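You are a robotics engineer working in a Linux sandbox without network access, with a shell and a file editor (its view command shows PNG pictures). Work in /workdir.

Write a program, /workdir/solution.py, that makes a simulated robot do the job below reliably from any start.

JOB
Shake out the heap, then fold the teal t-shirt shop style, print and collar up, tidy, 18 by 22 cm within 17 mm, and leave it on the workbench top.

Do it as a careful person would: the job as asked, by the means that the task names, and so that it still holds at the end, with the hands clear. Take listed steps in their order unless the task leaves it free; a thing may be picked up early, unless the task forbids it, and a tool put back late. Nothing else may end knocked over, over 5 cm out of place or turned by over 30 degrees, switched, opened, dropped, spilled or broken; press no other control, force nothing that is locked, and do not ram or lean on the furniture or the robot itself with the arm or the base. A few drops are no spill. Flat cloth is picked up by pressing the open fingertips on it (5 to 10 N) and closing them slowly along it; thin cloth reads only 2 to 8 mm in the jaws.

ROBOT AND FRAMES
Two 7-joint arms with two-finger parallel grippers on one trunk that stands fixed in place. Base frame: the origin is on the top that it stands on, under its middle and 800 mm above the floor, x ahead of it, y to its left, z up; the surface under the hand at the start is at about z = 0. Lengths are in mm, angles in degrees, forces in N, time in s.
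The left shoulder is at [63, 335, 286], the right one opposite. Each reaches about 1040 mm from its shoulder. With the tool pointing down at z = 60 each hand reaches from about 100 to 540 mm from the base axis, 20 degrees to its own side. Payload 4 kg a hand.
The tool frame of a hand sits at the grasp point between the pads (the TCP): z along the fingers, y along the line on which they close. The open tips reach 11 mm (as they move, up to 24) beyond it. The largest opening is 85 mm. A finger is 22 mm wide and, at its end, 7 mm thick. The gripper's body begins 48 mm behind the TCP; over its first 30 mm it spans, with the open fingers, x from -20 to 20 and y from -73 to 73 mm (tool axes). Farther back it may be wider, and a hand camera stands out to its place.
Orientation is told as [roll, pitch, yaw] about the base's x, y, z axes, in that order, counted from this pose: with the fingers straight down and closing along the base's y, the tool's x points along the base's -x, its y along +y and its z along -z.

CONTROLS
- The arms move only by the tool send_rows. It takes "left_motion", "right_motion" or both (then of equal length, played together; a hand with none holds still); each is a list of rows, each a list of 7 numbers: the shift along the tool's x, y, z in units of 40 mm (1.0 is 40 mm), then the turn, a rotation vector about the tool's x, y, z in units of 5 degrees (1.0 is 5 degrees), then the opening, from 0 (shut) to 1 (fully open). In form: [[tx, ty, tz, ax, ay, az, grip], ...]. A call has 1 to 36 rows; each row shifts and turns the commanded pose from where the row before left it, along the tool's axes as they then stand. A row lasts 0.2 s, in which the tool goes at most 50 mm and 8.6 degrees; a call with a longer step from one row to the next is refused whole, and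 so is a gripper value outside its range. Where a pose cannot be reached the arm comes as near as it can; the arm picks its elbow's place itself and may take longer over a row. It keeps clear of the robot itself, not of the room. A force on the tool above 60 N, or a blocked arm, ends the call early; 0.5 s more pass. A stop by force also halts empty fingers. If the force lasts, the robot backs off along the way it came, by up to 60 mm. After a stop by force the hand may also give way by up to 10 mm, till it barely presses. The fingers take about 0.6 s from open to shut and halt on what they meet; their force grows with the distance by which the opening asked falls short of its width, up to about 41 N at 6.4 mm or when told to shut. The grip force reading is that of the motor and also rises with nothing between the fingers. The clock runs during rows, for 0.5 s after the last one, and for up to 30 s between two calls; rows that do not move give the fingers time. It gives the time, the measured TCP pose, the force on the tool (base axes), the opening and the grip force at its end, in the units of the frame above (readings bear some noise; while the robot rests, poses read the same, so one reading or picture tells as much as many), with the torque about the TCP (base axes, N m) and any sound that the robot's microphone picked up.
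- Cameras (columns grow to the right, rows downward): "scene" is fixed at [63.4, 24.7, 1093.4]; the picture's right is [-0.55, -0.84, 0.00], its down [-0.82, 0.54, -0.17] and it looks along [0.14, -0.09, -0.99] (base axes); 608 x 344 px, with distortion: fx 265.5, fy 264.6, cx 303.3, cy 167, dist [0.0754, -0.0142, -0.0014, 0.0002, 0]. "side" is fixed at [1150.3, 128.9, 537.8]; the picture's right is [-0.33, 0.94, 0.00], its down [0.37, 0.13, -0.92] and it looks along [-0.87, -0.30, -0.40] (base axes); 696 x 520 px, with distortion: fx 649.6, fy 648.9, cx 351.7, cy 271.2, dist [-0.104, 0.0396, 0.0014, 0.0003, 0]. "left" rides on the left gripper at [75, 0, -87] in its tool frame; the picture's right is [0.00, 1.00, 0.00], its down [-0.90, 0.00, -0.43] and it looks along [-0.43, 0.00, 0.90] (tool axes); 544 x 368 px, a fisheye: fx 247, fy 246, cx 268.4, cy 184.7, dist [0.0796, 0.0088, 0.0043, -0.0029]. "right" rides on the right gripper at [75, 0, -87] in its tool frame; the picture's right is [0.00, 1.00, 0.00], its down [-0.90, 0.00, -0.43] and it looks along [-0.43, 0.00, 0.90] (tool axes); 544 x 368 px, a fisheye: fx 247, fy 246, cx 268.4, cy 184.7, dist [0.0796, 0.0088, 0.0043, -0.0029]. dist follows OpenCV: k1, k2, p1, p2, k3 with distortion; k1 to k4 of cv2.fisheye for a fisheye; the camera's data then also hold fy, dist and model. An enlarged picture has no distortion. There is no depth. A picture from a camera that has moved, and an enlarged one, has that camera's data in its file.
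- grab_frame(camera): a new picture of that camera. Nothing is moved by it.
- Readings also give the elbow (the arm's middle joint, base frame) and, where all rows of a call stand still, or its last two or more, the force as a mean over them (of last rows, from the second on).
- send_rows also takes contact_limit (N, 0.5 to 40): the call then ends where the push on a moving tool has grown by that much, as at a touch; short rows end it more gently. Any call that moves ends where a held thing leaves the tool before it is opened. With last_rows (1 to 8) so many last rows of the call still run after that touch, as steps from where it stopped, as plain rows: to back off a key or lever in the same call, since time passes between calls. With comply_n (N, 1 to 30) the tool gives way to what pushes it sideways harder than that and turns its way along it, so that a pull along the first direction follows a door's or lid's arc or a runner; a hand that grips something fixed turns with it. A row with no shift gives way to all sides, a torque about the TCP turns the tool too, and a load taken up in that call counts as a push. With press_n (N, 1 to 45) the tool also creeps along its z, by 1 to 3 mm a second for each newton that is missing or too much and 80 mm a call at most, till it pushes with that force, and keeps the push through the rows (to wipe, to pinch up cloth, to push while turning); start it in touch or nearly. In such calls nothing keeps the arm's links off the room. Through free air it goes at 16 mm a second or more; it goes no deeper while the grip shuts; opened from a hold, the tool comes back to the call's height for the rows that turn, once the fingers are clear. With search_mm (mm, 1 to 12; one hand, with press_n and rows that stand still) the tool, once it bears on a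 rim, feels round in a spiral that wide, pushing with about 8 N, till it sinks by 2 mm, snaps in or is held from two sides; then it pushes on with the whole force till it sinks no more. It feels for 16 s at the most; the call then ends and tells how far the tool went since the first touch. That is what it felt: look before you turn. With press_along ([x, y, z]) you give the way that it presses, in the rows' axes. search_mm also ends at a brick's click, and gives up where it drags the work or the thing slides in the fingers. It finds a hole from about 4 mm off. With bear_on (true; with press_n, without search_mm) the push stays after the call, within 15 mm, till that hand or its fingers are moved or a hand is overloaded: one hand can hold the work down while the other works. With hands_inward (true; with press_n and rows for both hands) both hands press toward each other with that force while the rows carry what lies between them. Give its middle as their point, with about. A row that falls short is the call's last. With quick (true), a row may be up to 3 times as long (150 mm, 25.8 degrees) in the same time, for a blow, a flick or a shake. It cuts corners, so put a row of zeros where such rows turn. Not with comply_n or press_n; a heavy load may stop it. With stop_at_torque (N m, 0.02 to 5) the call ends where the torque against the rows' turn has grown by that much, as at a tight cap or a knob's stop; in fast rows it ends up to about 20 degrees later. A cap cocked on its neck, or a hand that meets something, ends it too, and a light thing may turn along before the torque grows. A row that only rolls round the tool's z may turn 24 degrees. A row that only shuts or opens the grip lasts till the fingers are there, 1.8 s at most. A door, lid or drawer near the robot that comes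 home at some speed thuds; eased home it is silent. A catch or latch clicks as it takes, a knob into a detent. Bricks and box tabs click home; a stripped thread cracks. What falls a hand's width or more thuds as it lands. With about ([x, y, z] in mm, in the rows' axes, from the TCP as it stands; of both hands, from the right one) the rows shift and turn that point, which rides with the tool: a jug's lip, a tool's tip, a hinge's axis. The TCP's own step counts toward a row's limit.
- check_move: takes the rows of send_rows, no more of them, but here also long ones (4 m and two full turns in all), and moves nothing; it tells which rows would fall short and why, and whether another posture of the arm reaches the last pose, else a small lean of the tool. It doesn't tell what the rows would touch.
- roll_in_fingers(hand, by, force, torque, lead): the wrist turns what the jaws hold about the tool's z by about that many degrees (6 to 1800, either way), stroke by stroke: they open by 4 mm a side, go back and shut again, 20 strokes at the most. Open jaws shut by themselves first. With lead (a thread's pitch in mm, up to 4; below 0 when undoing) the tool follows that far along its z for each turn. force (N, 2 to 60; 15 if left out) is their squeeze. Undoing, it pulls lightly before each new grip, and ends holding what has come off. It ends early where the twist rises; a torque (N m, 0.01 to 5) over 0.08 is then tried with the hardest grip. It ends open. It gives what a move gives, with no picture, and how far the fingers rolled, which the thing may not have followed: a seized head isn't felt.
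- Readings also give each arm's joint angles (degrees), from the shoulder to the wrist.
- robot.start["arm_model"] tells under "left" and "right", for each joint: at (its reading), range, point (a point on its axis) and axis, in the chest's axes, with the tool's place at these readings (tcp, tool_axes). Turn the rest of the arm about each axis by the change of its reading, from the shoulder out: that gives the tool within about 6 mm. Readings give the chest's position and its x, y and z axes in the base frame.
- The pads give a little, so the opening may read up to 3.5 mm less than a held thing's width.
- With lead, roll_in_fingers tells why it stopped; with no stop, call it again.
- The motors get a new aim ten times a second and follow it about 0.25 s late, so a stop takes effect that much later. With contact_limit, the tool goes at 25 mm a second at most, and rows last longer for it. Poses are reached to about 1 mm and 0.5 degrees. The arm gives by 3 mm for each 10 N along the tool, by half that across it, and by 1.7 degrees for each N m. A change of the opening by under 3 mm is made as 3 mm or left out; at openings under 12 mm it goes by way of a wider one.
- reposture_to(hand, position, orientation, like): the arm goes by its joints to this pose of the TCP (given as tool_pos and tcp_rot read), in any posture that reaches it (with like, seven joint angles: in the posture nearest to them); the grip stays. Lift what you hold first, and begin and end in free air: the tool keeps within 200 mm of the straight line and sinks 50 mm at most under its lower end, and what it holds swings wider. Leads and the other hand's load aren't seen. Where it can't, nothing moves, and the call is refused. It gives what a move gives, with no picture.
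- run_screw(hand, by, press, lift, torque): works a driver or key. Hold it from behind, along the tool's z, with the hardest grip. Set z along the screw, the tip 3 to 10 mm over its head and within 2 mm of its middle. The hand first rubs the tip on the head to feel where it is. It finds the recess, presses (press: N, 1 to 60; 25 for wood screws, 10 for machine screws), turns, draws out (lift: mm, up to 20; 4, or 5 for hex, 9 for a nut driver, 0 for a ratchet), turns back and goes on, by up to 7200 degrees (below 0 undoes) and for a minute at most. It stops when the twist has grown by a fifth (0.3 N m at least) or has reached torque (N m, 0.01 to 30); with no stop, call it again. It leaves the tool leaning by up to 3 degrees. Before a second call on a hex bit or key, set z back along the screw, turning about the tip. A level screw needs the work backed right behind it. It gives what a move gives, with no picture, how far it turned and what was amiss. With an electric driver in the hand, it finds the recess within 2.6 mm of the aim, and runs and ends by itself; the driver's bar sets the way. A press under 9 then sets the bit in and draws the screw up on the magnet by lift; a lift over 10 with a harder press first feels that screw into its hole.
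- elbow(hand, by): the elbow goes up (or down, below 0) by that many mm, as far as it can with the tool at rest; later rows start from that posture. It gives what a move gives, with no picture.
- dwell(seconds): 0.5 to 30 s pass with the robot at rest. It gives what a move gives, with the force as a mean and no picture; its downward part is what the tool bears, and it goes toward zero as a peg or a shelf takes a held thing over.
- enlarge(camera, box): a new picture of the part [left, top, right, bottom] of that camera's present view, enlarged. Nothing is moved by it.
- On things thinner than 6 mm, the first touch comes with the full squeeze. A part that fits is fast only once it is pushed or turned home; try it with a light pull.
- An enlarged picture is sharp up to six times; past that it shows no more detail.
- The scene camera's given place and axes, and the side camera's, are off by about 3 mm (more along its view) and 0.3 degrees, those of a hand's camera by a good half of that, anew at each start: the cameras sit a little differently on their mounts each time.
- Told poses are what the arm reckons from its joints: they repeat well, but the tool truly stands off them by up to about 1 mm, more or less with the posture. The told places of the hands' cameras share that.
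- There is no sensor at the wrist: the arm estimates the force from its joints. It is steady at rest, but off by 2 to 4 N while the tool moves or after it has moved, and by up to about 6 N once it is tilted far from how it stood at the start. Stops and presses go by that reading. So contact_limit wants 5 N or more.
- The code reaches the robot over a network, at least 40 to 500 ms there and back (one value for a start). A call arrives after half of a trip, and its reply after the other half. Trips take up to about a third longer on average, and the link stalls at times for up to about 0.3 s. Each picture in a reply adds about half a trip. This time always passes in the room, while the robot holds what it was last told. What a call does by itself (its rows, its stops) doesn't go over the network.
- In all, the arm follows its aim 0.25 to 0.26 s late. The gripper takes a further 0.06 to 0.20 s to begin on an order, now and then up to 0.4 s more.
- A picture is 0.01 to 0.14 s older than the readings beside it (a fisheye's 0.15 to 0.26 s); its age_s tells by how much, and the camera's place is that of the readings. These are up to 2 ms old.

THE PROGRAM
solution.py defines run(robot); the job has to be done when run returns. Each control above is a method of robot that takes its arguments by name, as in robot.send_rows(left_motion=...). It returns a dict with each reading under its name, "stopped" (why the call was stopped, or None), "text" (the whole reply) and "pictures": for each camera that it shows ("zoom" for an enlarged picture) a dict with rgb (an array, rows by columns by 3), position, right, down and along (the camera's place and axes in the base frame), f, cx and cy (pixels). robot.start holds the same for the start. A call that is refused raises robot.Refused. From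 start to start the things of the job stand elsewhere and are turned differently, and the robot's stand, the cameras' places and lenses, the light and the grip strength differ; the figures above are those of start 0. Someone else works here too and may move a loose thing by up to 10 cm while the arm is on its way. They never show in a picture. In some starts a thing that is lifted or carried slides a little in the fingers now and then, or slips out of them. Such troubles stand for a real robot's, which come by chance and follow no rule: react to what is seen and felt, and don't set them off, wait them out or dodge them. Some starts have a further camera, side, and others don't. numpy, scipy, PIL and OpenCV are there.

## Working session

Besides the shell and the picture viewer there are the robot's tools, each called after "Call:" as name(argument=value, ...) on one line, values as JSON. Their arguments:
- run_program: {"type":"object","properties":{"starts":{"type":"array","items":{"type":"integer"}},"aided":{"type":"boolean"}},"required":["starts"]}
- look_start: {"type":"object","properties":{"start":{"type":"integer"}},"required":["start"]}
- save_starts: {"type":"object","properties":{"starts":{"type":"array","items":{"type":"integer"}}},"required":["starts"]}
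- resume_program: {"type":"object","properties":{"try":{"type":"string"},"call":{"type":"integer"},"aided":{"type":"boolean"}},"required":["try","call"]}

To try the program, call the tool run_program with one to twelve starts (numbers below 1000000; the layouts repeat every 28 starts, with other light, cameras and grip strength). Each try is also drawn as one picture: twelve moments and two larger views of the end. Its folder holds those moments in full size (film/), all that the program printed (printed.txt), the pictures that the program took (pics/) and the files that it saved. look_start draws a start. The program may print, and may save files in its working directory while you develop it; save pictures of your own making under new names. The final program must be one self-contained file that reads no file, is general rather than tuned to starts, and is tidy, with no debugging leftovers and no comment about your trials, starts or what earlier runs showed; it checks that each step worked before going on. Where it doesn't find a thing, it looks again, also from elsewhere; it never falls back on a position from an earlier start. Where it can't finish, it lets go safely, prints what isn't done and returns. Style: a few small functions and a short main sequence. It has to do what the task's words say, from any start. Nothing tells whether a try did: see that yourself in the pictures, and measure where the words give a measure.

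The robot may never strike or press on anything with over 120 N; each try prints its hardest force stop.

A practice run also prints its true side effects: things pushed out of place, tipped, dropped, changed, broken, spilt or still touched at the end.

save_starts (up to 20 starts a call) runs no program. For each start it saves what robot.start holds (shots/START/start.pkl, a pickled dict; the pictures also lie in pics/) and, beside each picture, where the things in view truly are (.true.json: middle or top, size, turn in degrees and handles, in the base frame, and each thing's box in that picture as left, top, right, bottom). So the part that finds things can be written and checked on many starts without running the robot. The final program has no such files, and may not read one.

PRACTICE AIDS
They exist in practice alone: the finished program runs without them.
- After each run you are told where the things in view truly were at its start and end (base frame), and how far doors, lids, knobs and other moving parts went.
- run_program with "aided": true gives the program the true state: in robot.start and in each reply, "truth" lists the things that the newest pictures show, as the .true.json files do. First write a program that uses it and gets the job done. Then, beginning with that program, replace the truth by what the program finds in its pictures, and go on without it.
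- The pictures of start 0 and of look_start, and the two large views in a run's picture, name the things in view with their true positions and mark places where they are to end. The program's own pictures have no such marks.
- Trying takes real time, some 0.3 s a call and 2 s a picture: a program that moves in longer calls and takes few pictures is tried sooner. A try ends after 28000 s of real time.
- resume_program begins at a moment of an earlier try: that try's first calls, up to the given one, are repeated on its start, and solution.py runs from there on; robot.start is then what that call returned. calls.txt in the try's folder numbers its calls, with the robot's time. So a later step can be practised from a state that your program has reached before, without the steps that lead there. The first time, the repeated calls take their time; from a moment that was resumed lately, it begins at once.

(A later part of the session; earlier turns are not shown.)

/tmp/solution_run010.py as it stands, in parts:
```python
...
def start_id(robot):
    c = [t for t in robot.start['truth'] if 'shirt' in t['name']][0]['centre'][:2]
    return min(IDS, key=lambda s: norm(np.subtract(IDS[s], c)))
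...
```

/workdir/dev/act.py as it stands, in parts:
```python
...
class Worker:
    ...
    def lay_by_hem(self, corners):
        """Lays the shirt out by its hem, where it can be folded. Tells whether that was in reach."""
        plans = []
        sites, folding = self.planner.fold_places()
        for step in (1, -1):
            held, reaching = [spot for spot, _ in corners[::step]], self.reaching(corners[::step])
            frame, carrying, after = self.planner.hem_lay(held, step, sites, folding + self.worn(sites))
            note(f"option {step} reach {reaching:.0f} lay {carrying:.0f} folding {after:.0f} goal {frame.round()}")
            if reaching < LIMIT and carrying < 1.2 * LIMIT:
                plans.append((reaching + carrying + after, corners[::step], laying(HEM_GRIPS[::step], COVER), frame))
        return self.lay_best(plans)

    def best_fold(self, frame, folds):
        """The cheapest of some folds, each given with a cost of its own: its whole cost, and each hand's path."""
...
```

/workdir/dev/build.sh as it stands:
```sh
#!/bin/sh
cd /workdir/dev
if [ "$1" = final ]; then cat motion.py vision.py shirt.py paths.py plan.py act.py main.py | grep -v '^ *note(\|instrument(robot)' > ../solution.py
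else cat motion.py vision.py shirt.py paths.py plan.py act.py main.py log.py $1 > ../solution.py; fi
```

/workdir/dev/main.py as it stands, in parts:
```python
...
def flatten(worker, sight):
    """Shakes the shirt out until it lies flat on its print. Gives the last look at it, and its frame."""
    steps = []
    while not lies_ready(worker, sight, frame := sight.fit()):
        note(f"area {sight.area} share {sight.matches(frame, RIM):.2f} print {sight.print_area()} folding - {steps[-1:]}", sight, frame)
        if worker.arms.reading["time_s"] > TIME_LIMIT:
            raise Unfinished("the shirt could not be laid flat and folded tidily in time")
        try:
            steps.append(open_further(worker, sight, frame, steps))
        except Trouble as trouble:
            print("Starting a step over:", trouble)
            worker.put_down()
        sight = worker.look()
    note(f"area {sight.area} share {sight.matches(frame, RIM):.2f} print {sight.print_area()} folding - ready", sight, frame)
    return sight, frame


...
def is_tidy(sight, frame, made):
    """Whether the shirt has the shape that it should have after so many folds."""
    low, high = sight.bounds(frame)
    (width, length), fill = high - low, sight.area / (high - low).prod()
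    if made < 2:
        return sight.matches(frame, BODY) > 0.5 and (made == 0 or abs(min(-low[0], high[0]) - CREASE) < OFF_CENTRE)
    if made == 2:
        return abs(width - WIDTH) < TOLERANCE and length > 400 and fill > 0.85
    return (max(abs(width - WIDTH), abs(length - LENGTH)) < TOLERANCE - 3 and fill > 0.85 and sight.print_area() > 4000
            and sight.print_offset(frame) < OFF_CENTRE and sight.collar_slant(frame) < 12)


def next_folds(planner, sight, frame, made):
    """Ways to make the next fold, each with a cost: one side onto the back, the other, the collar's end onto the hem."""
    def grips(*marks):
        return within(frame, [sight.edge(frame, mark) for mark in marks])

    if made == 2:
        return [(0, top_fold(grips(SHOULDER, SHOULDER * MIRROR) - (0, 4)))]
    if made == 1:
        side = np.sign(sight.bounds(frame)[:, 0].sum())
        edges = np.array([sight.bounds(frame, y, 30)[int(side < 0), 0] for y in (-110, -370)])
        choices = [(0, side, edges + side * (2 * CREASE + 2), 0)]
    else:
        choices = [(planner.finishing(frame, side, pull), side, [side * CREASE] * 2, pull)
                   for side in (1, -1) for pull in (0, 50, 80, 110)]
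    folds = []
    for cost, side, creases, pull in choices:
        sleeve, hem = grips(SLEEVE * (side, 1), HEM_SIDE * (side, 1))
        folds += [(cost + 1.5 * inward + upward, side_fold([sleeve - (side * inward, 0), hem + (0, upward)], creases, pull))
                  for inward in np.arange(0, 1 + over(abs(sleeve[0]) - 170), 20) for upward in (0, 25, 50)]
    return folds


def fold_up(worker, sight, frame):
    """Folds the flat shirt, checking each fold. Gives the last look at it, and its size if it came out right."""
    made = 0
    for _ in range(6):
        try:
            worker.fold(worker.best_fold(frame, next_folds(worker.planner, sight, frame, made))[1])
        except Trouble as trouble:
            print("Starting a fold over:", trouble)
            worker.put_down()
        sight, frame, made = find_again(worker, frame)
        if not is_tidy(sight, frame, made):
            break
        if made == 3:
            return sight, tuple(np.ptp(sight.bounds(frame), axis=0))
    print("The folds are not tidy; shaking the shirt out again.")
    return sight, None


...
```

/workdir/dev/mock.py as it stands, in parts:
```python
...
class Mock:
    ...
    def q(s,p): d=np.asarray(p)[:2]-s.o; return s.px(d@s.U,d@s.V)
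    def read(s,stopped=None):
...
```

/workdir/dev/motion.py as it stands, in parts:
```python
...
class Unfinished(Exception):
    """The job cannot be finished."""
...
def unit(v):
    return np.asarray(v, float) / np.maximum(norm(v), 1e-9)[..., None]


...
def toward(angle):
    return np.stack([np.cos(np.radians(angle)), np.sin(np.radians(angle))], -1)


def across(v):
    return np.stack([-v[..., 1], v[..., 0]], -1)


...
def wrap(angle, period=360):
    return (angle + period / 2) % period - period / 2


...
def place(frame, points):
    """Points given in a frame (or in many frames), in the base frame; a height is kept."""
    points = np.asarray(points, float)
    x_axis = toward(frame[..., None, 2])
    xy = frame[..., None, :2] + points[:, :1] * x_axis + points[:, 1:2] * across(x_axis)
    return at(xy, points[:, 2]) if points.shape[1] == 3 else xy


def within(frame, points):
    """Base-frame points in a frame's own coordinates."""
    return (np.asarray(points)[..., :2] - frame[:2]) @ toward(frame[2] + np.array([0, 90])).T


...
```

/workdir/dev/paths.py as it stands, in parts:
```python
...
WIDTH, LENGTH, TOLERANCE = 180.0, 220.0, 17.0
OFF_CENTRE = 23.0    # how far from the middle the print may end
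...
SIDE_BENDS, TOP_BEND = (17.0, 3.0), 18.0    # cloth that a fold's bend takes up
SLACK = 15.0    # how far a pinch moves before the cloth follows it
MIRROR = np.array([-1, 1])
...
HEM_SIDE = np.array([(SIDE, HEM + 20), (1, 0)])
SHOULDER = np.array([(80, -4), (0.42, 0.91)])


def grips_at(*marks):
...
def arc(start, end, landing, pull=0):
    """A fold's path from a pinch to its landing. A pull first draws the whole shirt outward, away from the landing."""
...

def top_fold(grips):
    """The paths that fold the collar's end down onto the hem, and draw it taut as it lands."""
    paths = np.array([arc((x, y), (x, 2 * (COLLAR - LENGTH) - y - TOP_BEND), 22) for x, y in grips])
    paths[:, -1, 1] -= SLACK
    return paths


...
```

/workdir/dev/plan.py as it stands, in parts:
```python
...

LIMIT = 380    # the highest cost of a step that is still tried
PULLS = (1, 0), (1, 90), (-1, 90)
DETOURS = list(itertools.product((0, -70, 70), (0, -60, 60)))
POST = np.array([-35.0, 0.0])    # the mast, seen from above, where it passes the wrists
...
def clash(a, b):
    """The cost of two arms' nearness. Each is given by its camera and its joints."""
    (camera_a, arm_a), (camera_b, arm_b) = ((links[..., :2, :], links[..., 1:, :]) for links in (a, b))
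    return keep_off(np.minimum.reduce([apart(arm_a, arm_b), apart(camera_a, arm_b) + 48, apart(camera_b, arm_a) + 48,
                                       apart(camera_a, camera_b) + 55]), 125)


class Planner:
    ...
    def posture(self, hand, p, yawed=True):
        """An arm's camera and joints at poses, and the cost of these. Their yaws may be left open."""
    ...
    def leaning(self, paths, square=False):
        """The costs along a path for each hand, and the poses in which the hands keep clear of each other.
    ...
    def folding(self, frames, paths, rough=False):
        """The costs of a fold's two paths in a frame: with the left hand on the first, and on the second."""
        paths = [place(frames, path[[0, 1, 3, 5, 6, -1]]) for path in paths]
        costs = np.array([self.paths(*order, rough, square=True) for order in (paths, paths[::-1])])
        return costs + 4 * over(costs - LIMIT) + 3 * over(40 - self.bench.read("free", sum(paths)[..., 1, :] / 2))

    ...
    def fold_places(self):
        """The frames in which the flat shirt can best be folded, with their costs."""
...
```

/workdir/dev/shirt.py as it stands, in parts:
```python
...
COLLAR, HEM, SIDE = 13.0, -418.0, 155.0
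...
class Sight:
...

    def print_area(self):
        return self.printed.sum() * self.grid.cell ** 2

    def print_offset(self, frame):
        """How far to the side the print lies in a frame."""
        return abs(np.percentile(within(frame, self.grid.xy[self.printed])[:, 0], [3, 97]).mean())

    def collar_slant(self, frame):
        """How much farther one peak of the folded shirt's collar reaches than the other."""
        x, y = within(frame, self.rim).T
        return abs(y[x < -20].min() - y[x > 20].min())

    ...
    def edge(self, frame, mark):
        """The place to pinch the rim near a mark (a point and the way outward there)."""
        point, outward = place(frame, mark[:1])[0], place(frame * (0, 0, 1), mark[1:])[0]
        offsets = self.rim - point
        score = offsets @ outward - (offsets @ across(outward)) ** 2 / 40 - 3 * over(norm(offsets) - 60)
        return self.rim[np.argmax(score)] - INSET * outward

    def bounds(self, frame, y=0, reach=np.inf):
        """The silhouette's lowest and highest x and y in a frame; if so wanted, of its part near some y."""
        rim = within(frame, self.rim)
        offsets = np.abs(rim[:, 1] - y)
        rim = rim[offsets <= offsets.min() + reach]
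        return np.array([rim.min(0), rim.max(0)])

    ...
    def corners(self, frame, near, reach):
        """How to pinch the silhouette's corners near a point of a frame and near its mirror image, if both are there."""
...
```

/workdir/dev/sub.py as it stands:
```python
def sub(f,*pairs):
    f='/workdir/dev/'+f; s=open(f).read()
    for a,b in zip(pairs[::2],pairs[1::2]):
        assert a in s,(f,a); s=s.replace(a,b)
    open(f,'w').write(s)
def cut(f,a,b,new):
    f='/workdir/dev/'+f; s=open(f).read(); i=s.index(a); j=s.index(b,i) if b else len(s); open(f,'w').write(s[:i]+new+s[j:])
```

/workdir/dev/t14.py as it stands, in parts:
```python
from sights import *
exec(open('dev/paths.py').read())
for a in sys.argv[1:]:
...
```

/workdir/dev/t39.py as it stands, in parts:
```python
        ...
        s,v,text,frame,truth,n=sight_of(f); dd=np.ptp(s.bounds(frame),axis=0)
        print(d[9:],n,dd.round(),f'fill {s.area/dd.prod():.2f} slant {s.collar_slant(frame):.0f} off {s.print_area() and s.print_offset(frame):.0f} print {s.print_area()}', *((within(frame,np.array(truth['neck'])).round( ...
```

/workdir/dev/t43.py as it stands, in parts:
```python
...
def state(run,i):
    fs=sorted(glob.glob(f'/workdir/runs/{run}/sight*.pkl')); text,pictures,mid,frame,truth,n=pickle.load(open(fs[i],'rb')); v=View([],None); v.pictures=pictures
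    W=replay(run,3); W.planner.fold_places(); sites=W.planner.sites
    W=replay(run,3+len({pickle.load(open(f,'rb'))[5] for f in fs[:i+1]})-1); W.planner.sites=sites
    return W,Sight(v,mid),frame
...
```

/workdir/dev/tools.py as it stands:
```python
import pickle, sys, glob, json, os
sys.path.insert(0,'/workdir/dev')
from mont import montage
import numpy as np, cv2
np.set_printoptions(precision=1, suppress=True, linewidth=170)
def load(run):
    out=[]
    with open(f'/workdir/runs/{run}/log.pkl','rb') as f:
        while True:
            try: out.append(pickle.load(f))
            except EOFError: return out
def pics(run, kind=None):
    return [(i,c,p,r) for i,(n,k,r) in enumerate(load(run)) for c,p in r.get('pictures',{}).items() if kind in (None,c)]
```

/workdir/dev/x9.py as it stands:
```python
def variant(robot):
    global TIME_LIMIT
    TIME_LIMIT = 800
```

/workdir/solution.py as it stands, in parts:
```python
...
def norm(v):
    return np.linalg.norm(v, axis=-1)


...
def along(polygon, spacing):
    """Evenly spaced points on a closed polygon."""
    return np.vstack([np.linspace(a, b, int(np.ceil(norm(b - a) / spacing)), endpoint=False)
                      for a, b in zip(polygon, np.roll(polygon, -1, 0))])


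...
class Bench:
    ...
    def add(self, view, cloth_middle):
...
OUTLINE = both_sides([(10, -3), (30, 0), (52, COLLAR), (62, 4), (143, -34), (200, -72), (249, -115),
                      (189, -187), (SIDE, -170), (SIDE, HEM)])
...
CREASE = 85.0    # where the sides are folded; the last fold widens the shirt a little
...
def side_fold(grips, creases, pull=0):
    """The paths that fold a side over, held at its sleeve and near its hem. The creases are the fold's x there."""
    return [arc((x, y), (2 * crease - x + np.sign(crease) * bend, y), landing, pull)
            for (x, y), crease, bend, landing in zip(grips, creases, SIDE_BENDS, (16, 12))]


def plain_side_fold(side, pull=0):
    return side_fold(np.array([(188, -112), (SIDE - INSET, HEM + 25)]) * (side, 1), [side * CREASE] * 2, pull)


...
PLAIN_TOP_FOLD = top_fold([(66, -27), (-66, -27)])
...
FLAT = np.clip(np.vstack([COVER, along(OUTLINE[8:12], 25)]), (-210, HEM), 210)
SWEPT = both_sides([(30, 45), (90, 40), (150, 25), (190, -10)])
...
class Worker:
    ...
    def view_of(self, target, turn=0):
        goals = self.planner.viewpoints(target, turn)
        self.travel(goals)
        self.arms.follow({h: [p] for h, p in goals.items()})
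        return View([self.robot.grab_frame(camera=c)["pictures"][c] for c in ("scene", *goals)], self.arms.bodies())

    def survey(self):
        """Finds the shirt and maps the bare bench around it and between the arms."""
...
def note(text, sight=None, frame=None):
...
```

View /workdir/v/a.png

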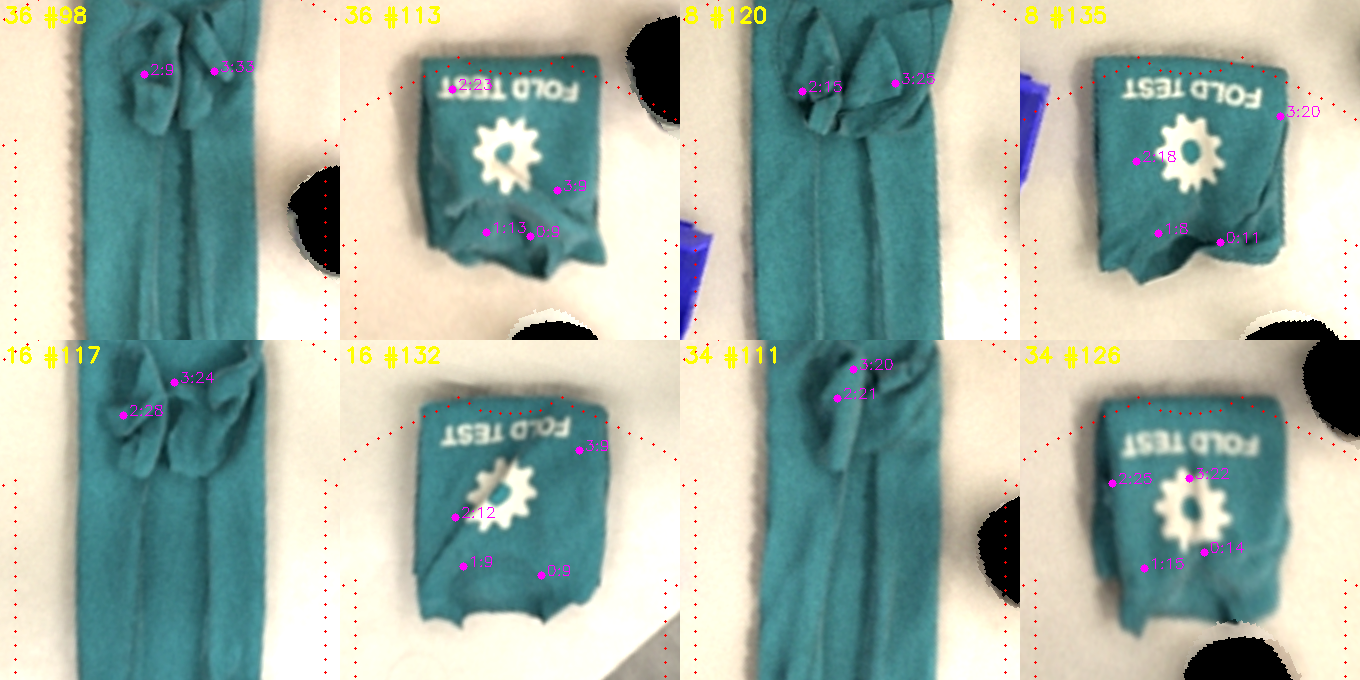

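```bash
cd /workdir && cat dev/t43.py dev/sights.py dev/sub.py
```

```text
# replan the step after some sights of real runs: RUN:sight index ...
from t34 import *
exec(open('/workdir/dev/main.py').read())
import t34
def note(t,*a):
    if t.startswith(('option','fold cost','chosen')): print('   ',t[:130])
t34.note=note
def state(run,i):
    fs=sorted(glob.glob(f'/workdir/runs/{run}/sight*.pkl')); text,pictures,mid,frame,truth,n=pickle.load(open(fs[i],'rb')); v=View([],None); v.pictures=pictures
    W=replay(run,3); W.planner.fold_places(); sites=W.planner.sites
    W=replay(run,3+len({pickle.load(open(f,'rb'))[5] for f in fs[:i+1]})-1); W.planner.sites=sites
    return W,Sight(v,mid),frame
if __name__=='__main__':
    ims=[]; np.set_printoptions(precision=0,suppress=True)
    for a in sys.argv[1:]:
        run,i=a.split(':'); W,s,f=state(run,int(i)); got=[]; print(a)
        W.lay=lambda c,p,fr,st=False: got.append(fr); W.shake_out=lambda *a:None
        r='ready' if lies_ready(W,s,f) else open_further(W,s,f,[]); print('  ->',r,got); ims+=show(W,[f]+got)
    montage(ims,'/workdir/v/a.png',4,425)
from tools import *
exec(''.join(open(f'dev/{n}.py').read() for n in ('motion','vision','shirt')))
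def sight_of(f):
    text,pictures,mid,frame,truth,n=pickle.load(open(f,'rb')); v=View([],None); v.pictures=pictures
    return Sight(v,mid),v,text,frame,truth,n
def draw(f,half=330,overlay=True):
    s,v,text,frame,truth,n=sight_of(f)
    g=Grid(s.middle,2*half,2*half/400); acc=np.zeros((g.count,g.count,3)); w=np.zeros((g.count,g.count,1))
    for (rgb,clear,_),(p,_) in zip(v.layers(g,4),v.pictures):
        k=clear[...,None]*(1 if p.get('model')=='fisheye' else .01); acc+=k*rgb; w+=k
    im=(acc/(w+1e-9)).astype(np.uint8)[...,::-1].copy()
    if overlay and frame is not None and not text.startswith('rect'):
        pts=along(OUTLINE,12); m=np.abs(s.depth_at(place(frame,pts)))<8
        for q,k in zip(g.cells(place(frame,pts)),m): cv2.circle(im,tuple(q.astype(int)),1,(0,255,0) if k else (0,0,255),-1)
    if truth:
        for k,q in enumerate(truth['own_corners']): cv2.circle(im,tuple(g.cells(np.array(q)).astype(int)),5 if q[2]<7 else 8,((255,0,0),(255,160,0),(255,0,255),(0,120,255))[k],2)
    im=np.ascontiguousarray(np.rot90(im[::-1]))
    words=text.split()
    t=(f"{words[3]} f{words[7]}" if words[0]=='area' else text[5:17])+(f" o{truth.get('lies_open')} z{truth['top_z']:.0f}" if truth else '')
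    cv2.putText(im,f"{f.split('start')[1].split('/')[0]} #{n} {t}",(4,22),0,0.7,(0,255,255),2)
    return im
if __name__=='__main__':
    cols=int(sys.argv[1]); ims=[]
    for run in sys.argv[2:]:
        run,_,sel=run.partition(':'); fs=sorted(glob.glob(f'runs/{run}/sight*.pkl'))
        if sel: fs=eval(f'fs[{sel}]')
        row=[draw(f) for f in fs]; ims+=row+[np.zeros_like(row[0])]*(-len(row)%cols)
    montage(ims,'v/a.png',cols,1700//cols)
def sub(f,*pairs):
    f='/workdir/dev/'+f; s=open(f).read()
    for a,b in zip(pairs[::2],pairs[1::2]):
        assert a in s,(f,a); s=s.replace(a,b)
    open(f,'w').write(s)
def cut(f,a,b,new):
    f='/workdir/dev/'+f; s=open(f).read(); i=s.index(a); j=s.index(b,i) if b else len(s); open(f,'w').write(s[:i]+new+s[j:])
```

```bash
cd /workdir && cat > dev/t44.py <<'E'
# top-fold options on real states
from t43 import *
np.set_printoptions(precision=0,suppress=True)
for a in sys.argv[1:]:
    run,i=a.split(':'); W,s,f=state(run,int(i)); P=W.planner; print(a,f, 'left base',within(f,W.arms.shoulder['left']),'right',within(f,W.arms.shoulder['right']),'mast',within(f,np.zeros(2)))
    g=within(f,[s.edge(f,m) for m in (SHOULDER,SHOULDER*MIRROR)])-(0,4)
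    for pull in (0,30,60,90):
        paths=np.array([arc((x, y), (x, 2 * (COLLAR - LENGTH) - y - TOP_BEND), 22,pull) for x, y in g]); paths[:,-1,1]-=SLACK
        c=P.folding(f,paths); pp=[place(f,p) for p in paths][::(1,-1)[c.argmin()]]
        ways=P.ways(pp,[unit(p[1,:2]-p[-1,:2]) for p in pp],square=True); fwd=-toward(f[2]+90)
        print('  ',pull,c.min().round(),P.leaning(pp,True)[0],[ (h[0],(w[[0,-2,-1],4:6]@fwd).round(),(w[[0,-1],4:6]@across(fwd)).round()) for h,w in ways.items()])
E
python3 dev/t44.py 015_start36:-2 014_start8:-2 015_start34:-2 014_start16:-2 015_start44:-2 015_start9:-2 015_start25:-2 015_start21:-2
```

```text
015_start36:-2 [ 227. -208.  193.] left base [  46. -561.] right [190.  83.] mast [ 176. -252.]
   0 128.0 [ 32.  29.  24.   9.   9.  62.  26.  38. 114.] [('l', array([ 0., 15., 30.]), array([ 0., -4.])), ('r', array([ 0., 13., 12.]), array([ 0., 25.]))]
   30 281.0 [ 32. 259.  26.   9.   6.  36.  42.  96.  51.] [('l', array([ 0., 15., 15.]), array([ 0., -2.])), ('r', array([ 0., -6., 13.]), array([ 0., 25.]))]
   60 1808.0 [ 32. 617.  57.  13.   9.  24.  50.  96.  92.] [('l', array([ 0.,  0., 16.]), array([ 0., 12.])), ('r', array([ 0., -6., 14.]), array([ 0., 24.]))]
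   90 4498.0 [  32. 1113.  165.   13.    9.    6.   50.  205.  234.] [('l', array([ 0.,  0., 15.]), array([ 0., -1.])), ('r', array([ 0., -5., -6.]), array([ 0., 20.]))]
014_start8:-2 [ 283. -194.  193.] left base [ 104. -559.] right [248.  85.] mast [ 234. -251.]
   0 92.0 [44. 46. 46. 12. 12. 11. 11. 29. 82.] [('l', array([  0.,  -9., -13.]), array([32., 29.])), ('r', array([ 0.,  0., 14.]), array([11., -5.]))]
   30 217.0 [ 44. 201.  47.  16.  13.  11.  11.  29.  31.] [('l', array([  0.,  -7., -10.]), array([32., 30.])), ('r', array([-4.,  0.,  0.]), array([10.,  0.]))]
   60 823.0 [ 17. 435.  35.  12.   8.   9.   8.  21. 134.] [('l', array([-0.,  0., 15.]), array([-4.,  3.])), ('r', array([ 0., -3., -4.]), array([ 0., 20.]))]
   90 3300.0 [ 17. 891. 111.  12.   8.   9.   9.  24.  99.] [('l', array([ 1.,  0., 15.]), array([-3.,  3.])), ('r', array([ 0., -2., -3.]), array([ 0., 20.]))]
015_start34:-2 [ 244. -182.  196.] left base [  36. -543.] right [217.  92.] mast [ 185. -242.]
   0 252.0 [226.  42.  41.  12.  11.  25.  11.  45. 206.] [('l', array([ 0.,  5., -7.]), array([32., 31.])), ('r', array([-5., 14., 33.]), array([13.,  4.]))]
   30 139.0 [ 20. 125.  26.   9.   6.  26.  26.  34.  86.] [('l', array([-1., 15., 30.]), array([-3., -4.])), ('r', array([ 0.,  2., 14.]), array([ 0., 24.]))]
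   60 560.0 [ 20. 391.  34.  11.   8.  12.  26.  76.  41.] [('l', array([-1.,  2., 15.]), array([-3., -2.])), ('r', array([ 0.,  3., 15.]), array([ 0., 24.]))]
   90 2996.0 [ 20. 846.  77.  11.   9.   6.  27.  80. 135.] [('l', array([-0.,  1., 15.]), array([-4., -2.])), ('r', array([0., 4., 3.]), array([ 0., 32.]))]
014_start16:-2 [349.  75. 180.] left base [ 288. -257.] right [291. 403.] mast [349.  73.]
   0 45.0 [17. 18. 19. 11. 12. 13. 12. 32. 40.] [('l', array([0., 0., 0.]), array([10.,  0.])), ('r', array([-0., 43., 29.]), array([-10.,  -8.]))]
   30 72.0 [17. 64. 19. 11. 10. 12. 12. 29. 35.] [('l', array([2., 0., 0.]), array([10.,  0.])), ('r', array([-0., 43., 29.]), array([-10.,  -8.]))]
   60 176.0 [ 17. 164.  22.  10.  11.  13.  12.  27.  30.] [('l', array([2., 0., 0.]), array([10.,  0.])), ('r', array([-0., 29., 29.]), array([-10.,  -9.]))]
   90 370.0 [ 17. 348.  44.  11.  11.  10.  12.  27.  27.] [('l', array([0., 0., 0.]), array([0., 0.])), ('r', array([-0., 29., 29.]), array([-10.,  -9.]))]
015_start44:-2 [348.  52. 181.] left base [ 284. -282.] right [293. 378.] mast [349.  47.]
   0 43.0 [24. 25. 21. 11. 12. 12. 15. 34. 37.] [('l', array([-0.,  0.,  0.]), array([10.,  0.])), ('r', array([-0., 43., 29.]), array([-14.,  -8.]))]
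   30 150.0 [ 24. 138.  22.  10.  11.  12.  16.  32.  32.] [('l', array([2., 0., 0.]), array([10.,  0.])), ('r', array([-0., 29., 29.]), array([-14.,  -9.]))]
   60 277.0 [ 24. 260.  37.  11.  11.  12.  12.  30.  32.] [('l', array([4., 0., 0.]), array([10.,  0.])), ('r', array([-0., 14., 29.]), array([-14.,  -9.]))]
   90 1042.0 [ 24. 484. 102.  11.  13.  11.  12.  26.  29.] [('l', array([4., 0., 0.]), array([10.,  0.])), ('r', array([ 2., 14., 14.]), array([-14.,  -5.]))]
015_start9:-2 [ 285. -217.  194.] left base [  84. -585.] right [245.  55.] mast [ 223. -280.]
   0 59.0 [50. 47. 47. 18. 14. 12. 11. 29. 36.] [('l', array([-0.,  6., -8.]), array([32., 31.])), ('r', array([0., 0., 0.]), array([14.,  0.]))]
   30 71.0 [22. 31. 23. 12. 10. 10.  7. 17. 64.] [('l', array([-0.,  0., 15.]), array([-4.,  2.])), ('r', array([ 0., -3.,  8.]), array([ 0., 11.]))]
   60 160.0 [ 22. 148.  24.  12.   9.   7.  10.  17.  43.] [('l', array([ 1.,  0., 15.]), array([-3.,  1.])), ('r', array([ 0., -3.,  8.]), array([ 0., 11.]))]
   90 780.0 [ 22. 432.  33.  12.  12.   7.   7.  21.  18.] [('l', array([1., 0., 0.]), array([-3.,  0.])), ('r', array([ 0., -2., -3.]), array([ 0., 20.]))]
015_start25:-2 [221.  95. 180.] left base [ 161. -236.] right [162. 424.] mast [222.  94.]
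   0 101.0 [25. 27. 25. 11. 19. 88. 50. 65. 66.] [('l', array([ -0., -16.,   0.]), array([10.,  0.])), ('r', array([ 0., 33., 31.]), array([ 0., 10.]))]
   30 124.0 [ 25.  28.  26.  11.  13.  29. 110.  85.  70.] [('l', array([ -0., -13.,   0.]), array([10.,  0.])), ('r', array([ 0., 33., 31.]), array([ 0., 10.]))]
   60 123.0 [ 25.  33.  26.  11.  11.  21. 109. 101.  73.] [('l', array([ -0., -10., -32.]), array([10.,  1.])), ('r', array([ 0., 19., 17.]), array([ 0., 12.]))]
   90 122.0 [ 25.  48.  31.   9.  11.  16.  33. 181. 110.] [('l', array([ -0.,  -7., -11.]), array([10., 28.])), ('r', array([ 0., 19., 19.]), array([ 0., 26.]))]
015_start21:-2 [258. 115. 187.] left base [ 169. -239.] right [252. 416.] mast [270.  81.]
   0 96.0 [40. 43. 37. 11. 20. 80. 76. 62. 75.] [('l', array([ -0., -16., -11.]), array([10., -9.])), ('r', array([-0., 36., 32.]), array([-14.,   7.]))]
   30 141.0 [ 40.  44.  46.  11.  15.  28. 125. 111.  70.] [('l', array([ -0., -12.,   0.]), array([28.,  0.])), ('r', array([-1., 18., 32.]), array([-7.,  7.]))]
   60 110.0 [ 40.  38.  37.  11.  11.  19.  96. 123.  77.] [('l', array([ -0., -24., -32.]), array([32., -0.])), ('r', array([-0., 21., 18.]), array([-10.,  10.]))]
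   90 142.0 [ 40.  24.  30.  10.  11.  17.  33. 188. 129.] [('l', array([ -0., -21., -24.]), array([32., 22.])), ('r', array([-0., 22., 21.]), array([-10.,  23.]))]
```

```bash
cd /workdir && cat dev/t34.py dev/t33.py; sh dev/build.sh x9.py; rm -f v/a.png; V=1 timeout 280 python3 dev/mock.py 17 2>&1 | cut -c1-170 | head -40
```

```text
# replay a run's looks into a bench map: RUN[:number of views]; gives W (worker) for studies
from tools import *
exec(''.join(open(f'/workdir/dev/{n}.py').read() for n in ('motion','vision','shirt','paths','plan','act'))+'\ndef note(*a): pass')
def replay(run,count):
    L=load(run); R=type('R',(),{'start':L[0][2]})(); W=Worker(R); views=[View([R.start['pictures'][c] for c in ('scene',*HANDS)],W.arms.bodies())]; cur=[]
    for n,k,r in L[1:]+[('x',{},{})]:
        if n=='grab_frame' and k['camera']!='side': cur.append(r['pictures'][k['camera']]); continue
        if cur: views.append(View(cur,W.arms.bodies())); cur=[]
        if len(views)>=count: break
        W.arms.reading.update(r)
    c=W.bench.find_cloth(views[0]); cnt=np.zeros(W.bench.bare.shape); col=np.zeros(cnt.shape+(3,))
    for i in [0,2,1,*range(3,len(views))]:
        v=views[i]; c=W.bench.find_cloth(v) if i>1 else c; W.bench.add(v,c)
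        for rgb,seen,close in v.layers(W.bench.grid): seen=grow(seen,-2); cnt+=seen; col+=seen[...,None]*rgb
    W.col=(col/(cnt[...,None]+1e-6))[...,::-1].astype(np.uint8); return W
def show(W,frames=()):
    B=W.bench; b=np.zeros(W.col.shape,np.uint8); b[B.maps['aloft']>0]=(90,40,0); b[B.maps['free']>0]=(200,120,0); b[B.maps['room']>0]=(255,255,255); out=[]
    for x in (W.col.copy(),b):
        for f in frames: cv2.polylines(x,[B.grid.cells(place(np.array(f,float),OUTLINE)).astype(np.int32)],True,(0,0,255),1)
        out.append(cv2.resize(np.ascontiguousarray(np.rot90(x[::-1])[90:280,30:320]),None,fx=2,fy=2,interpolation=0))
    return out
if __name__=='__main__':
    ims=[]
    for a in sys.argv[1:]:
        run,_,k=a.partition(':'); W=replay(run,int(k or 3)); F,C=W.planner.fold_places(); f=F[np.argmin(C)]; print(a,f,C.min().round()); ims+=show(W,[f])
    montage(ims,'/workdir/v/a.png',4,425)
# breakdown of hem-lay costs in the best frames
import sys; args=sys.argv[1:]; sys.argv=sys.argv[:1]
exec(open('dev/mock.py').read().split("ims=[];")[0].replace("open('solution.py').read()","''.join(open(f'/workdir/dev/{n}.py').read() for n in ('motion','vision','shirt','paths','plan','act'))+'\\ndef note(*a): pass'"))
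os.makedirs('/tmp/mock',exist_ok=True); os.chdir('/tmp/mock')
for n in map(int,args):
    M=Mock(n); W=Worker(M); W.survey(); [W.bench.add(W.view_of(np.array(t)),W.cloth) for t in ([300.,0],[250.,-200],[250.,200])]; P=W.planner
    held=place(np.array([80,432,128.]),[(132,-275),(-132,-275)]); held=held[np.argsort(-held[:,1])]
    F,C=P.fold_places(); la=P.lay(F,laying(HEM_GRIPS,COVER)); lb=P.lay(F,laying(HEM_GRIPS,COVER),held); print(n,held)
    for k,i in enumerate(np.argsort(C+la)[:6]):
        f=F[i]; print(f.round(),f'C {C[i]:.0f} cr {P.cramped(place(f,FLAT)):.0f} lay {la[i]:.0f} {lb[i]:.0f}')
        if k: continue
        paths=[place(f,p[[0,2,4,5]]) for p in laying(HEM_GRIPS,COVER)]
        *leads,turns,kk=P.leads(held,[p[0] for p in paths]); paths=[np.vstack(x) for x in zip(leads,paths)]
        cost,poses=P.leaning(paths); L=[P.posture(h,p,False) for h,p in zip(HANDS,poses)]
        print(' along',cost.round(),'clash',clash(L[0][0],L[1][0]).round(),'crowd',P.crowding(*paths).round(),turns,kk)
        for h,p,(l,k) in zip(HANDS,poses,L):
            ll,st=arm_links(W.arms.shoulder[h],p[:,:3],p[:,4:6])
            print('  ',h,'tips',p[:,:3].round().astype(int).tolist(),'\n     lean',norm(p[:,4:6]).round(),'cost',k.round(),'strain',st.round(),'tight',P.tight(h,p[:,:3]).round(),'mast',apart(ll,MAST).round())
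  17 tip [] {'strain': 7, 'j7': 104, 'arm': 358, 'mast': 342, 'cam': 236, 'post': 262}
  lay [] {'strain': 0, 'j7': 131, 'arm': 180, 'mast': 198, 'cam': 182, 'post': 177}
  lay [] {'strain': 6, 'j7': 143, 'arm': 174, 'mast': 141, 'cam': 165, 'post': 131}
  lay [] {'strain': 0, 'j7': 115, 'arm': 158, 'mast': 116, 'cam': 109, 'post': 94}
  17 tip [] {'strain': 0, 'j7': 119, 'arm': 172, 'mast': 132, 'cam': 106, 'post': 95}
  lay [] {'strain': 0, 'j7': 149, 'arm': 180, 'mast': 178, 'cam': 183, 'post': 178}
  lay [] {'strain': 6, 'j7': 144, 'arm': 174, 'mast': 132, 'cam': 156, 'post': 124}
  side [] {'strain': 19, 'j7': 119, 'arm': 132, 'mast': 88, 'cam': 114, 'post': 45}
  side [] {'strain': 0, 'j7': 133, 'arm': 206, 'mast': 209, 'cam': 122, 'post': 172}
  top [] {'strain': 0, 'j7': 132, 'arm': 103, 'mast': 111, 'cam': 104, 'post': 54}
Folded to 179 by 221 mm.

17: sim 312 cpu 93
NOTE #11 t=9.8 area 29012 share 0.18 print 0 folding - []
PLAN fold_places (array([[ 248., -192., -165.],        [ 272., -192., -165.], 13.2s
NOTE #11 t=9.8 sleeve hand 6817 3649 best place [ 248. -192. -165.] 2567
PLAN strip (array([ 98., 816.]), array([ 344.,  312., -158.])) 0.4s
NOTE #28 t=39.8 area 46148 share 0.27 print 0 folding - ['tip']
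PLAN fold_places (array([[ 248., -192., -165.],        [ 272., -216., -165.], 2.8s
NOTE #28 t=39.8 chosen [ 56. 456. 128.] costs [2138, 2195]
NOTE #46 t=71.1 area 111096 share 0.69 print 76 folding - ['ends']
PLAN fold_places (array([[ 248., -192., -165.],        [ 272., -192., -165.], 3.1s
NOTE #46 t=71.1 option 1 reach 134 lay 233 folding 3426 goal [296. 168. -15.]
NOTE #46 t=71.1 option -1 reach 2562 lay 1660 folding 5340 goal [296. 120. -30.]
NOTE #46 t=71.1 chosen [296. 168. -15.] costs [3793]
NOTE #64 t=105.2 fold cost 1996 own 432 via [[[-204, -117], [-329, -117], [-93, -117]], [[-130, -397], [-255, -397], [-153, -397]]]
NOTE #64 t=105.2 area 143976 share 0.99 print 104 folding - ['hem']
PLAN fold_places (array([[ 248., -192., -165.],        [ 272., -192., -165.], 2.8s
NOTE #64 t=105.2 option 1 reach 235 lay 334 folding 3418 goal [296. 192. -15.]
NOTE #64 t=105.2 option -1 reach 122 lay 1465 folding 5317 goal [296. 120. -30.]
NOTE #64 t=105.2 chosen [296. 192. -15.] costs [3986]
NOTE #83 t=139.2 fold cost 1601 own 335 via [[[-182, -116], [-277, -116], [-85, -116]], [[-129, -397], [-224, -397], [-124, -397]]]
NOTE #83 t=139.2 area 144168 share 0.99 print 132 folding - ['hem']
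PLAN fold_places (array([[ 248., -192., -165.],        [ 272., -192., -165.], 2.7s
PLAN fold_places (array([[ 248., -192., -165.],        [ 272., -192., -165.], 3.1s
NOTE #83 t=139.2 sleeve hand 6790 3600 best place [ 248. -192. -165.] 2525
PLAN strip (array([206., 204.]), array([152.,  96., 158.])) 0.7s
NOTE #98 t=168.4 area 46008 share 0.27 print 0 folding - ['tip']
PLAN fold_places (array([[ 248., -192., -165.],        [ 272., -192., -165.], 2.7s
NOTE #98 t=168.4 chosen [ 56. 456. 128.] costs [2059, 2122]
```

```bash
cd /workdir && cat > dev/t45.py <<'E'
# G: frames that keep clear of the bin, lapping on the mast's foot
import sys; args=sys.argv[1:]; sys.argv=sys.argv[:1]
exec(open('dev/mock.py').read().split("ims=[];")[0].replace("open('solution.py').read()","''.join(open(f'/workdir/dev/{n}.py').read() for n in ('motion','vision','shirt','paths','plan','act'))+'\\ndef note(*a): pass'"))
os.makedirs('/tmp/mock',exist_ok=True); os.chdir('/tmp/mock')
M=Mock(17); W=Worker(M); W.survey(); [W.bench.add(W.view_of(np.array(t)),W.cloth) for t in ([300.,0],[250.,-200],[250.,200])]; P=W.planner
print(W.arms.shoulder)
R=along(OUTLINE,6); out=[]
for a in range(-180,-139,5):
  for y in range(-260,-100,20):
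    for x in range(400,100,-4):
        f=np.array([x,y,a],float); q=place(f,R); far=(R[:,0]<0)&(R[:,1]<-190)
        d=np.linalg.norm(q-np.clip(q,(312,86),(452,192)),axis=1).min()
        inside=cv2.pointPolygonTest(q.astype('f4'),(312,86),False)>0
        if d>6 and not inside: break
    lap=155+45-within(f,np.zeros(2))[0]
    c=[P.folding(f,plain_side_fold(1)).min(),P.folding(f,plain_side_fold(-1)).min(),P.folding(f,PLAIN_TOP_FOLD).min()]
    best=min((P.folding(f,side_fold(np.array([(sx,sy),(hx,hy)]),[CREASE]*2)).min(),sx,sy,hx,hy) for sx,sy in ((188,-112),(168,-112),(168,-80)) for hx,hy in ((129,-393),(115,-393),(129,-368)))
    fr=W.bench.read('free',place(f,np.vstack([FLAT[FLAT[:,0]<120],SWEPT]))).min()
    out.append((sum(c),f,lap,np.round(c),np.round(best),fr))
for o in sorted(out,key=lambda o:o[0])[:14]: print(*o[1:])
E
python3 dev/t45.py
```

```text
{'left': array([ 60.2, 330.1, 285.6]), 'right': array([  60.2, -329.9,  285.6])}
[ 200. -220. -170.] 41.241048484283056 [2194.  331.  241.] [1735.  168.  -80.  115. -393.] 3.0
[ 176. -220. -175.] 43.84399654033757 [2081.  399.  309.] [1801.  168.  -80.  115. -393.] 3.0
[ 176. -240. -175.] 45.58711139529075 [1927.  556.  344.] [1749.  188. -112.  115. -393.] -5.3999996
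[ 244. -200. -160.] 39.11902919337214 [2415.  319.  126.] [1603.  168. -112.  115. -393.] 3.0
[ 196. -160. -155.] 89.98259561932852 [1132.  275. 1490.] [1132.  188. -112.  129. -393.] -35.3628
[ 220. -200. -165.] 39.2601272369092 [2384.  255.  324.] [1604.  168.  -80.  115. -393.] 3.0
[ 236. -180. -160.] 39.79616729314603 [2264.  256.  445.] [1619.  168.  -80.  115. -393.] 5.3999996
[ 224. -220. -165.] 40.57280483380333 [2489.  335.  172.] [1730.  168. -112.  115. -393.] -3.0
[ 148. -240. -180.] 52.00000000000003 [1914.  832.  278.] [1475.  188. -112.  115. -393.] -9.0
[ 256. -180. -155.] 44.05649363194351 [2519.  285.  307.] [2009.  168. -112.  115. -393.] 3.0
[ 204. -240. -170.] 40.77478102557282 [2374.  483.  292.] [1747.  168. -112.  115. -393.] -15.0
[ 196. -200. -170.] 41.70731594299329 [2637.  266.  353.] [1668.  168.  -80.  115. -393.] 3.0
[ 148. -220. -180.] 52.00000000000003 [2147.  702.  599.] [1683.  168.  -80.  115. -393.] -3.0
[ 216. -180. -165.] 37.947449640015066 [2915.  232.  344.] [1533.  168.  -80.  115. -393.] 3.0
```

```bash
cd /workdir && for r in 014_start6 014_start8 014_start9 015_start9 015_start21 015_start25 015_start34 015_start36; do echo $r $(grep -h "best place\|option" runs/$r/log.txt | sed 's/.*best place/B/; s/.*folding/f/; s/goal//' | tr -s ' ' | tr '\n' ';' | cut -c1-420); done; python3 dev/t34.py 014_start6 014_start8 014_start9 015_start9 015_start21 015_start25 015_start34 015_start36
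```

```text
014_start6 B [ 296. -192. -165.] 1211;f 1271 [ 296. -192. -165.];f 1443 [ 320. -168. -158.];
014_start8 B [ 296. -192. -165.] 1341;f 1316 [ 296. -192. -165.];f 6381 [ 392. 288. -142.];
014_start9 B [296. 120. -22.] 6481;f 6519 [296. 120. -22.];f 7963 [392. 432. -30.];f 6531 [296. 120. -22.];f 7950 [392. 432. -30.];f 6433 [296. 120. -22.];f 7943 [392. 432. -30.];B [296. 120. -22.] 6433;B [296. 120. -22.] 6540;B [296. 120. -22.] 6604;
015_start9 B [ 296. -216. -165.] 1341;f 1344 [ 296. -216. -165.];f 1774 [176. -48. 158.];
015_start21 B [ 296. -216. -165.] 1350;B [ 296. -216. -165.] 1326;f 1340 [ 296. -216. -165.];f 1348 [ 320. 120. -172.];f 1347 [ 296. -216. -165.];f 1350 [ 320. 120. -172.];f 1329 [ 296. -216. -165.];f 1358 [ 320. 120. -172.];f 2068 [ 224. -240. -180.];f 1366 [ 320. 120. -172.];
015_start25 B [ 296. -216. -165.] 1223;B [ 296. -216. -165.] 1267;f 1261 [ 296. -216. -165.];f 1668 [176. -48. 158.];B [ 296. -216. -165.] 1261;f 1262 [ 296. -216. -165.];f 1618 [176. -48. 158.];B [ 296. -216. -165.] 1262;f 1250 [ 296. -216. -165.];f 1518 [ 344. 144. -165.];B [ 296. -216. -165.] 1250;f 1259 [ 296. -216. -165.];f 1588 [176. -48. 158.];f 1256 [ 296. -240. -165.];f 1560 [ 296. 96. -180.];
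015_start34 B [ 296. -192. -165.] 1325;f 1329 [ 296. -192. -165.];f 1632 [176. 0. 158.];
015_start36 B [ 296. -192. -165.] 1216;f 1253 [ 296. -192. -165.];f 1596 [176. 0. 158.];
014_start6 [ 296. -192. -165.] 1210.0
014_start8 [ 296. -192. -165.] 1340.0
014_start9 [ 296. -216. -165.] 1334.0
015_start9 [ 296. -216. -165.] 1341.0
015_start21 [ 296. -216. -165.] 1350.0
015_start25 [ 296. -216. -165.] 1223.0
015_start34 [ 296. -192. -165.] 1325.0
015_start36 [ 296. -192. -165.] 1216.0
```

```bash
cd /workdir && python3 - <<'E'
import sys; sys.path.insert(0,'dev')
from sub import *
cut('paths.py','def top_fold(grips):','PLAIN_TOP_FOLD','''def top_fold(grips, crease=COLLAR - LENGTH):
    """The paths that turn the collar's end over a crease, and draw it taut as it lands."""
    onward = np.sign(crease - grips[0][1])
    paths = np.array([arc((x, y), (x, 2 * crease - y + onward * TOP_BEND), 22) for x, y in grips])
    paths[:, -1, 1] += onward * SLACK
    return paths


''')
sub('paths.py','''SHOULDER = np.array([(80, -4), (0.42, 0.91)])
''','''SHOULDER = np.array([(80, -4), (0.42, 0.91)])
FOLDED_SHOULDER = np.array([(80, 30 - LENGTH), (0.42, -0.91)])
''')
sub('plan.py','''LIMIT = 380    # the highest cost of a step that is still tried
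''','''LIMIT = 380    # the highest cost of a step that is still tried
NO_ROOM = 1900    # the cost of a place in which the shirt cannot be folded
''')
sub('act.py','''        sites, folding = self.planner.fold_places()
        for step in (1, -1):
            held, reaching = [spot for spot, _ in corners[::step]], self.reaching(corners[::step])
            frame, carrying''','''        sites, folding = self.planner.fold_places()
        if folding[0] > NO_ROOM:
            raise Unfinished("the shirt is shaken out, but both hands reach no place with room to fold it")
        for step in (1, -1):
            held, reaching = [spot for spot, _ in corners[::step]], self.reaching(corners[::step])
            frame, carrying''',
'if reaching < LIMIT and carrying < 1.2 * LIMIT:','if reaching < LIMIT and carrying < 1.2 * LIMIT and after < NO_ROOM:')
sub('main.py','''    return (max(abs(width - WIDTH), abs(length - LENGTH)) < TOLERANCE - 3 and fill > 0.85 and sight.print_area() > 4000
            and sight.print_offset(frame) < OFF_CENTRE and sight.collar_slant(frame) < 12)
''','''    collar_flat = length > LENGTH - 9 and sight.collar_slant(frame) < 12
    return (max(abs(width - WIDTH), abs(length - LENGTH)) < TOLERANCE - 3 and fill > 0.85 and collar_flat
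            and sight.shows_print() and sight.print_offset(frame) < OFF_CENTRE)
''','''    """Ways to make the next fold, each with a cost: one side onto the back, the other, the collar's end onto the hem."""
''','''    """Ways to make the next fold, each with a cost: one side onto the back, the other, the collar's end onto the hem.

    Once all three are made, the last one is opened again.
    """
''','''    if made == 2:
        return [(0, top_fold(''','''    if made == 3:
        return [(0, top_fold(grips(FOLDED_SHOULDER, FOLDED_SHOULDER * MIRROR), COLLAR))]
    if made == 2:
        return [(0, top_fold(''','for _ in range(6):','for _ in range(7):','''        if not is_tidy(sight, frame, made):
            break
        if made == 3:
            return sight, tuple(np.ptp(sight.bounds(frame), axis=0))
''','''        tidy = is_tidy(sight, frame, made)
        if tidy and made == 3:
            return sight, tuple(np.ptp(sight.bounds(frame), axis=0))
        if not tidy and not (made == 3 and sight.shows_print()):
            break
''','print {sight.print_area()}','print {sight.printed.sum() * 4}')
sub('shirt.py','''    def print_area(self):
        return self.printed.sum() * self.grid.cell ** 2
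''','''    def shows_print(self):
        return self.printed.sum() * self.grid.cell ** 2 > 4000
''')
E
sed -i 's/s.print_area()/s.printed.sum()*4/g' dev/t39.py; grep -l print_area dev/*.py
cat > dev/x11.py <<'E'
def variant(robot):
    global TIME_LIMIT, is_tidy
    TIME_LIMIT = 850
    redo = [start_id(robot) in (0, 5, 11, 2, 6, 9)]
    plain = is_tidy
    def is_tidy(sight, frame, made):
        if made == 3 and redo[0]:
            redo.append(0)
            if len(redo) == 3: redo[0] = None
            return False
        return plain(sight, frame, made)
E
cat > dev/t46.py <<'E'
# unfolding on real packages
from t43 import *
np.set_printoptions(precision=0,suppress=True)
for a in sys.argv[1:]:
    run,i=a.split(':'); W,s,f=state(run,int(i)); P=W.planner; print(a,f,s.bounds(f).tolist(),is_tidy(s,f,3))
    c,pp=W.best_fold(f,next_folds(P,s,f,3)); print('  ',c.round(),[within(f,p[[0,-1]]).tolist() for p in np.round(pp)])
    ways=P.ways(pp,[unit(p[1,:2]-p[-1,:2]) for p in pp],square=True); fwd=toward(f[2]+90)
    L=[P.posture(h,w) for h,w in ways.items()]
    print('  ',clash(L[0][0],L[1][0]),[(h[0],wrap(w[0,3]-f[2],180).round(),(w[[0,-1],4:6]@fwd).round(),(w[[0,-1],4:6]@across(fwd)).round(),l[1]) for (h,w),l in zip(ways.items(),L)])
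E
python3 dev/t46.py 015_start36:-1 014_start8:-1 015_start34:-1 014_start16:-1 015_start9:-1 014_start13:-1 014_start4:-1 014_start15:-1 | sed 's/\.[0-9]*//g; s/array//g'
```

```text
dev/t19.py
dev/t20.py
dev/t30.py
dev/t37.py
dev/t4.py
dev/x2.pyTraceback (most recent call last):
  File "/workdir/dev/t46.py", line 5, in <module>
    run,i=a.split(':'); W,s,f=state(run,int(i)); P=W.planner; print(a,f,s.bounds(f).tolist(),is_tidy(s,f,3))
                              ~~~~~^^^^^^^^^^^^
  File "/workdir/dev/t43.py", line 11, in state
    W=replay(run,3+len({pickle.load(open(f,'rb'))[5] for f in fs[:i+1]})-1); W.planner.sites=sites
  File "/workdir/dev/t34.py", line 13, in replay
    v=views[i]; c=W.bench.find_cloth(v) if i>1 else c; W.bench.add(v,c)
      ~~~~~^^^
IndexError: list index out of range
```

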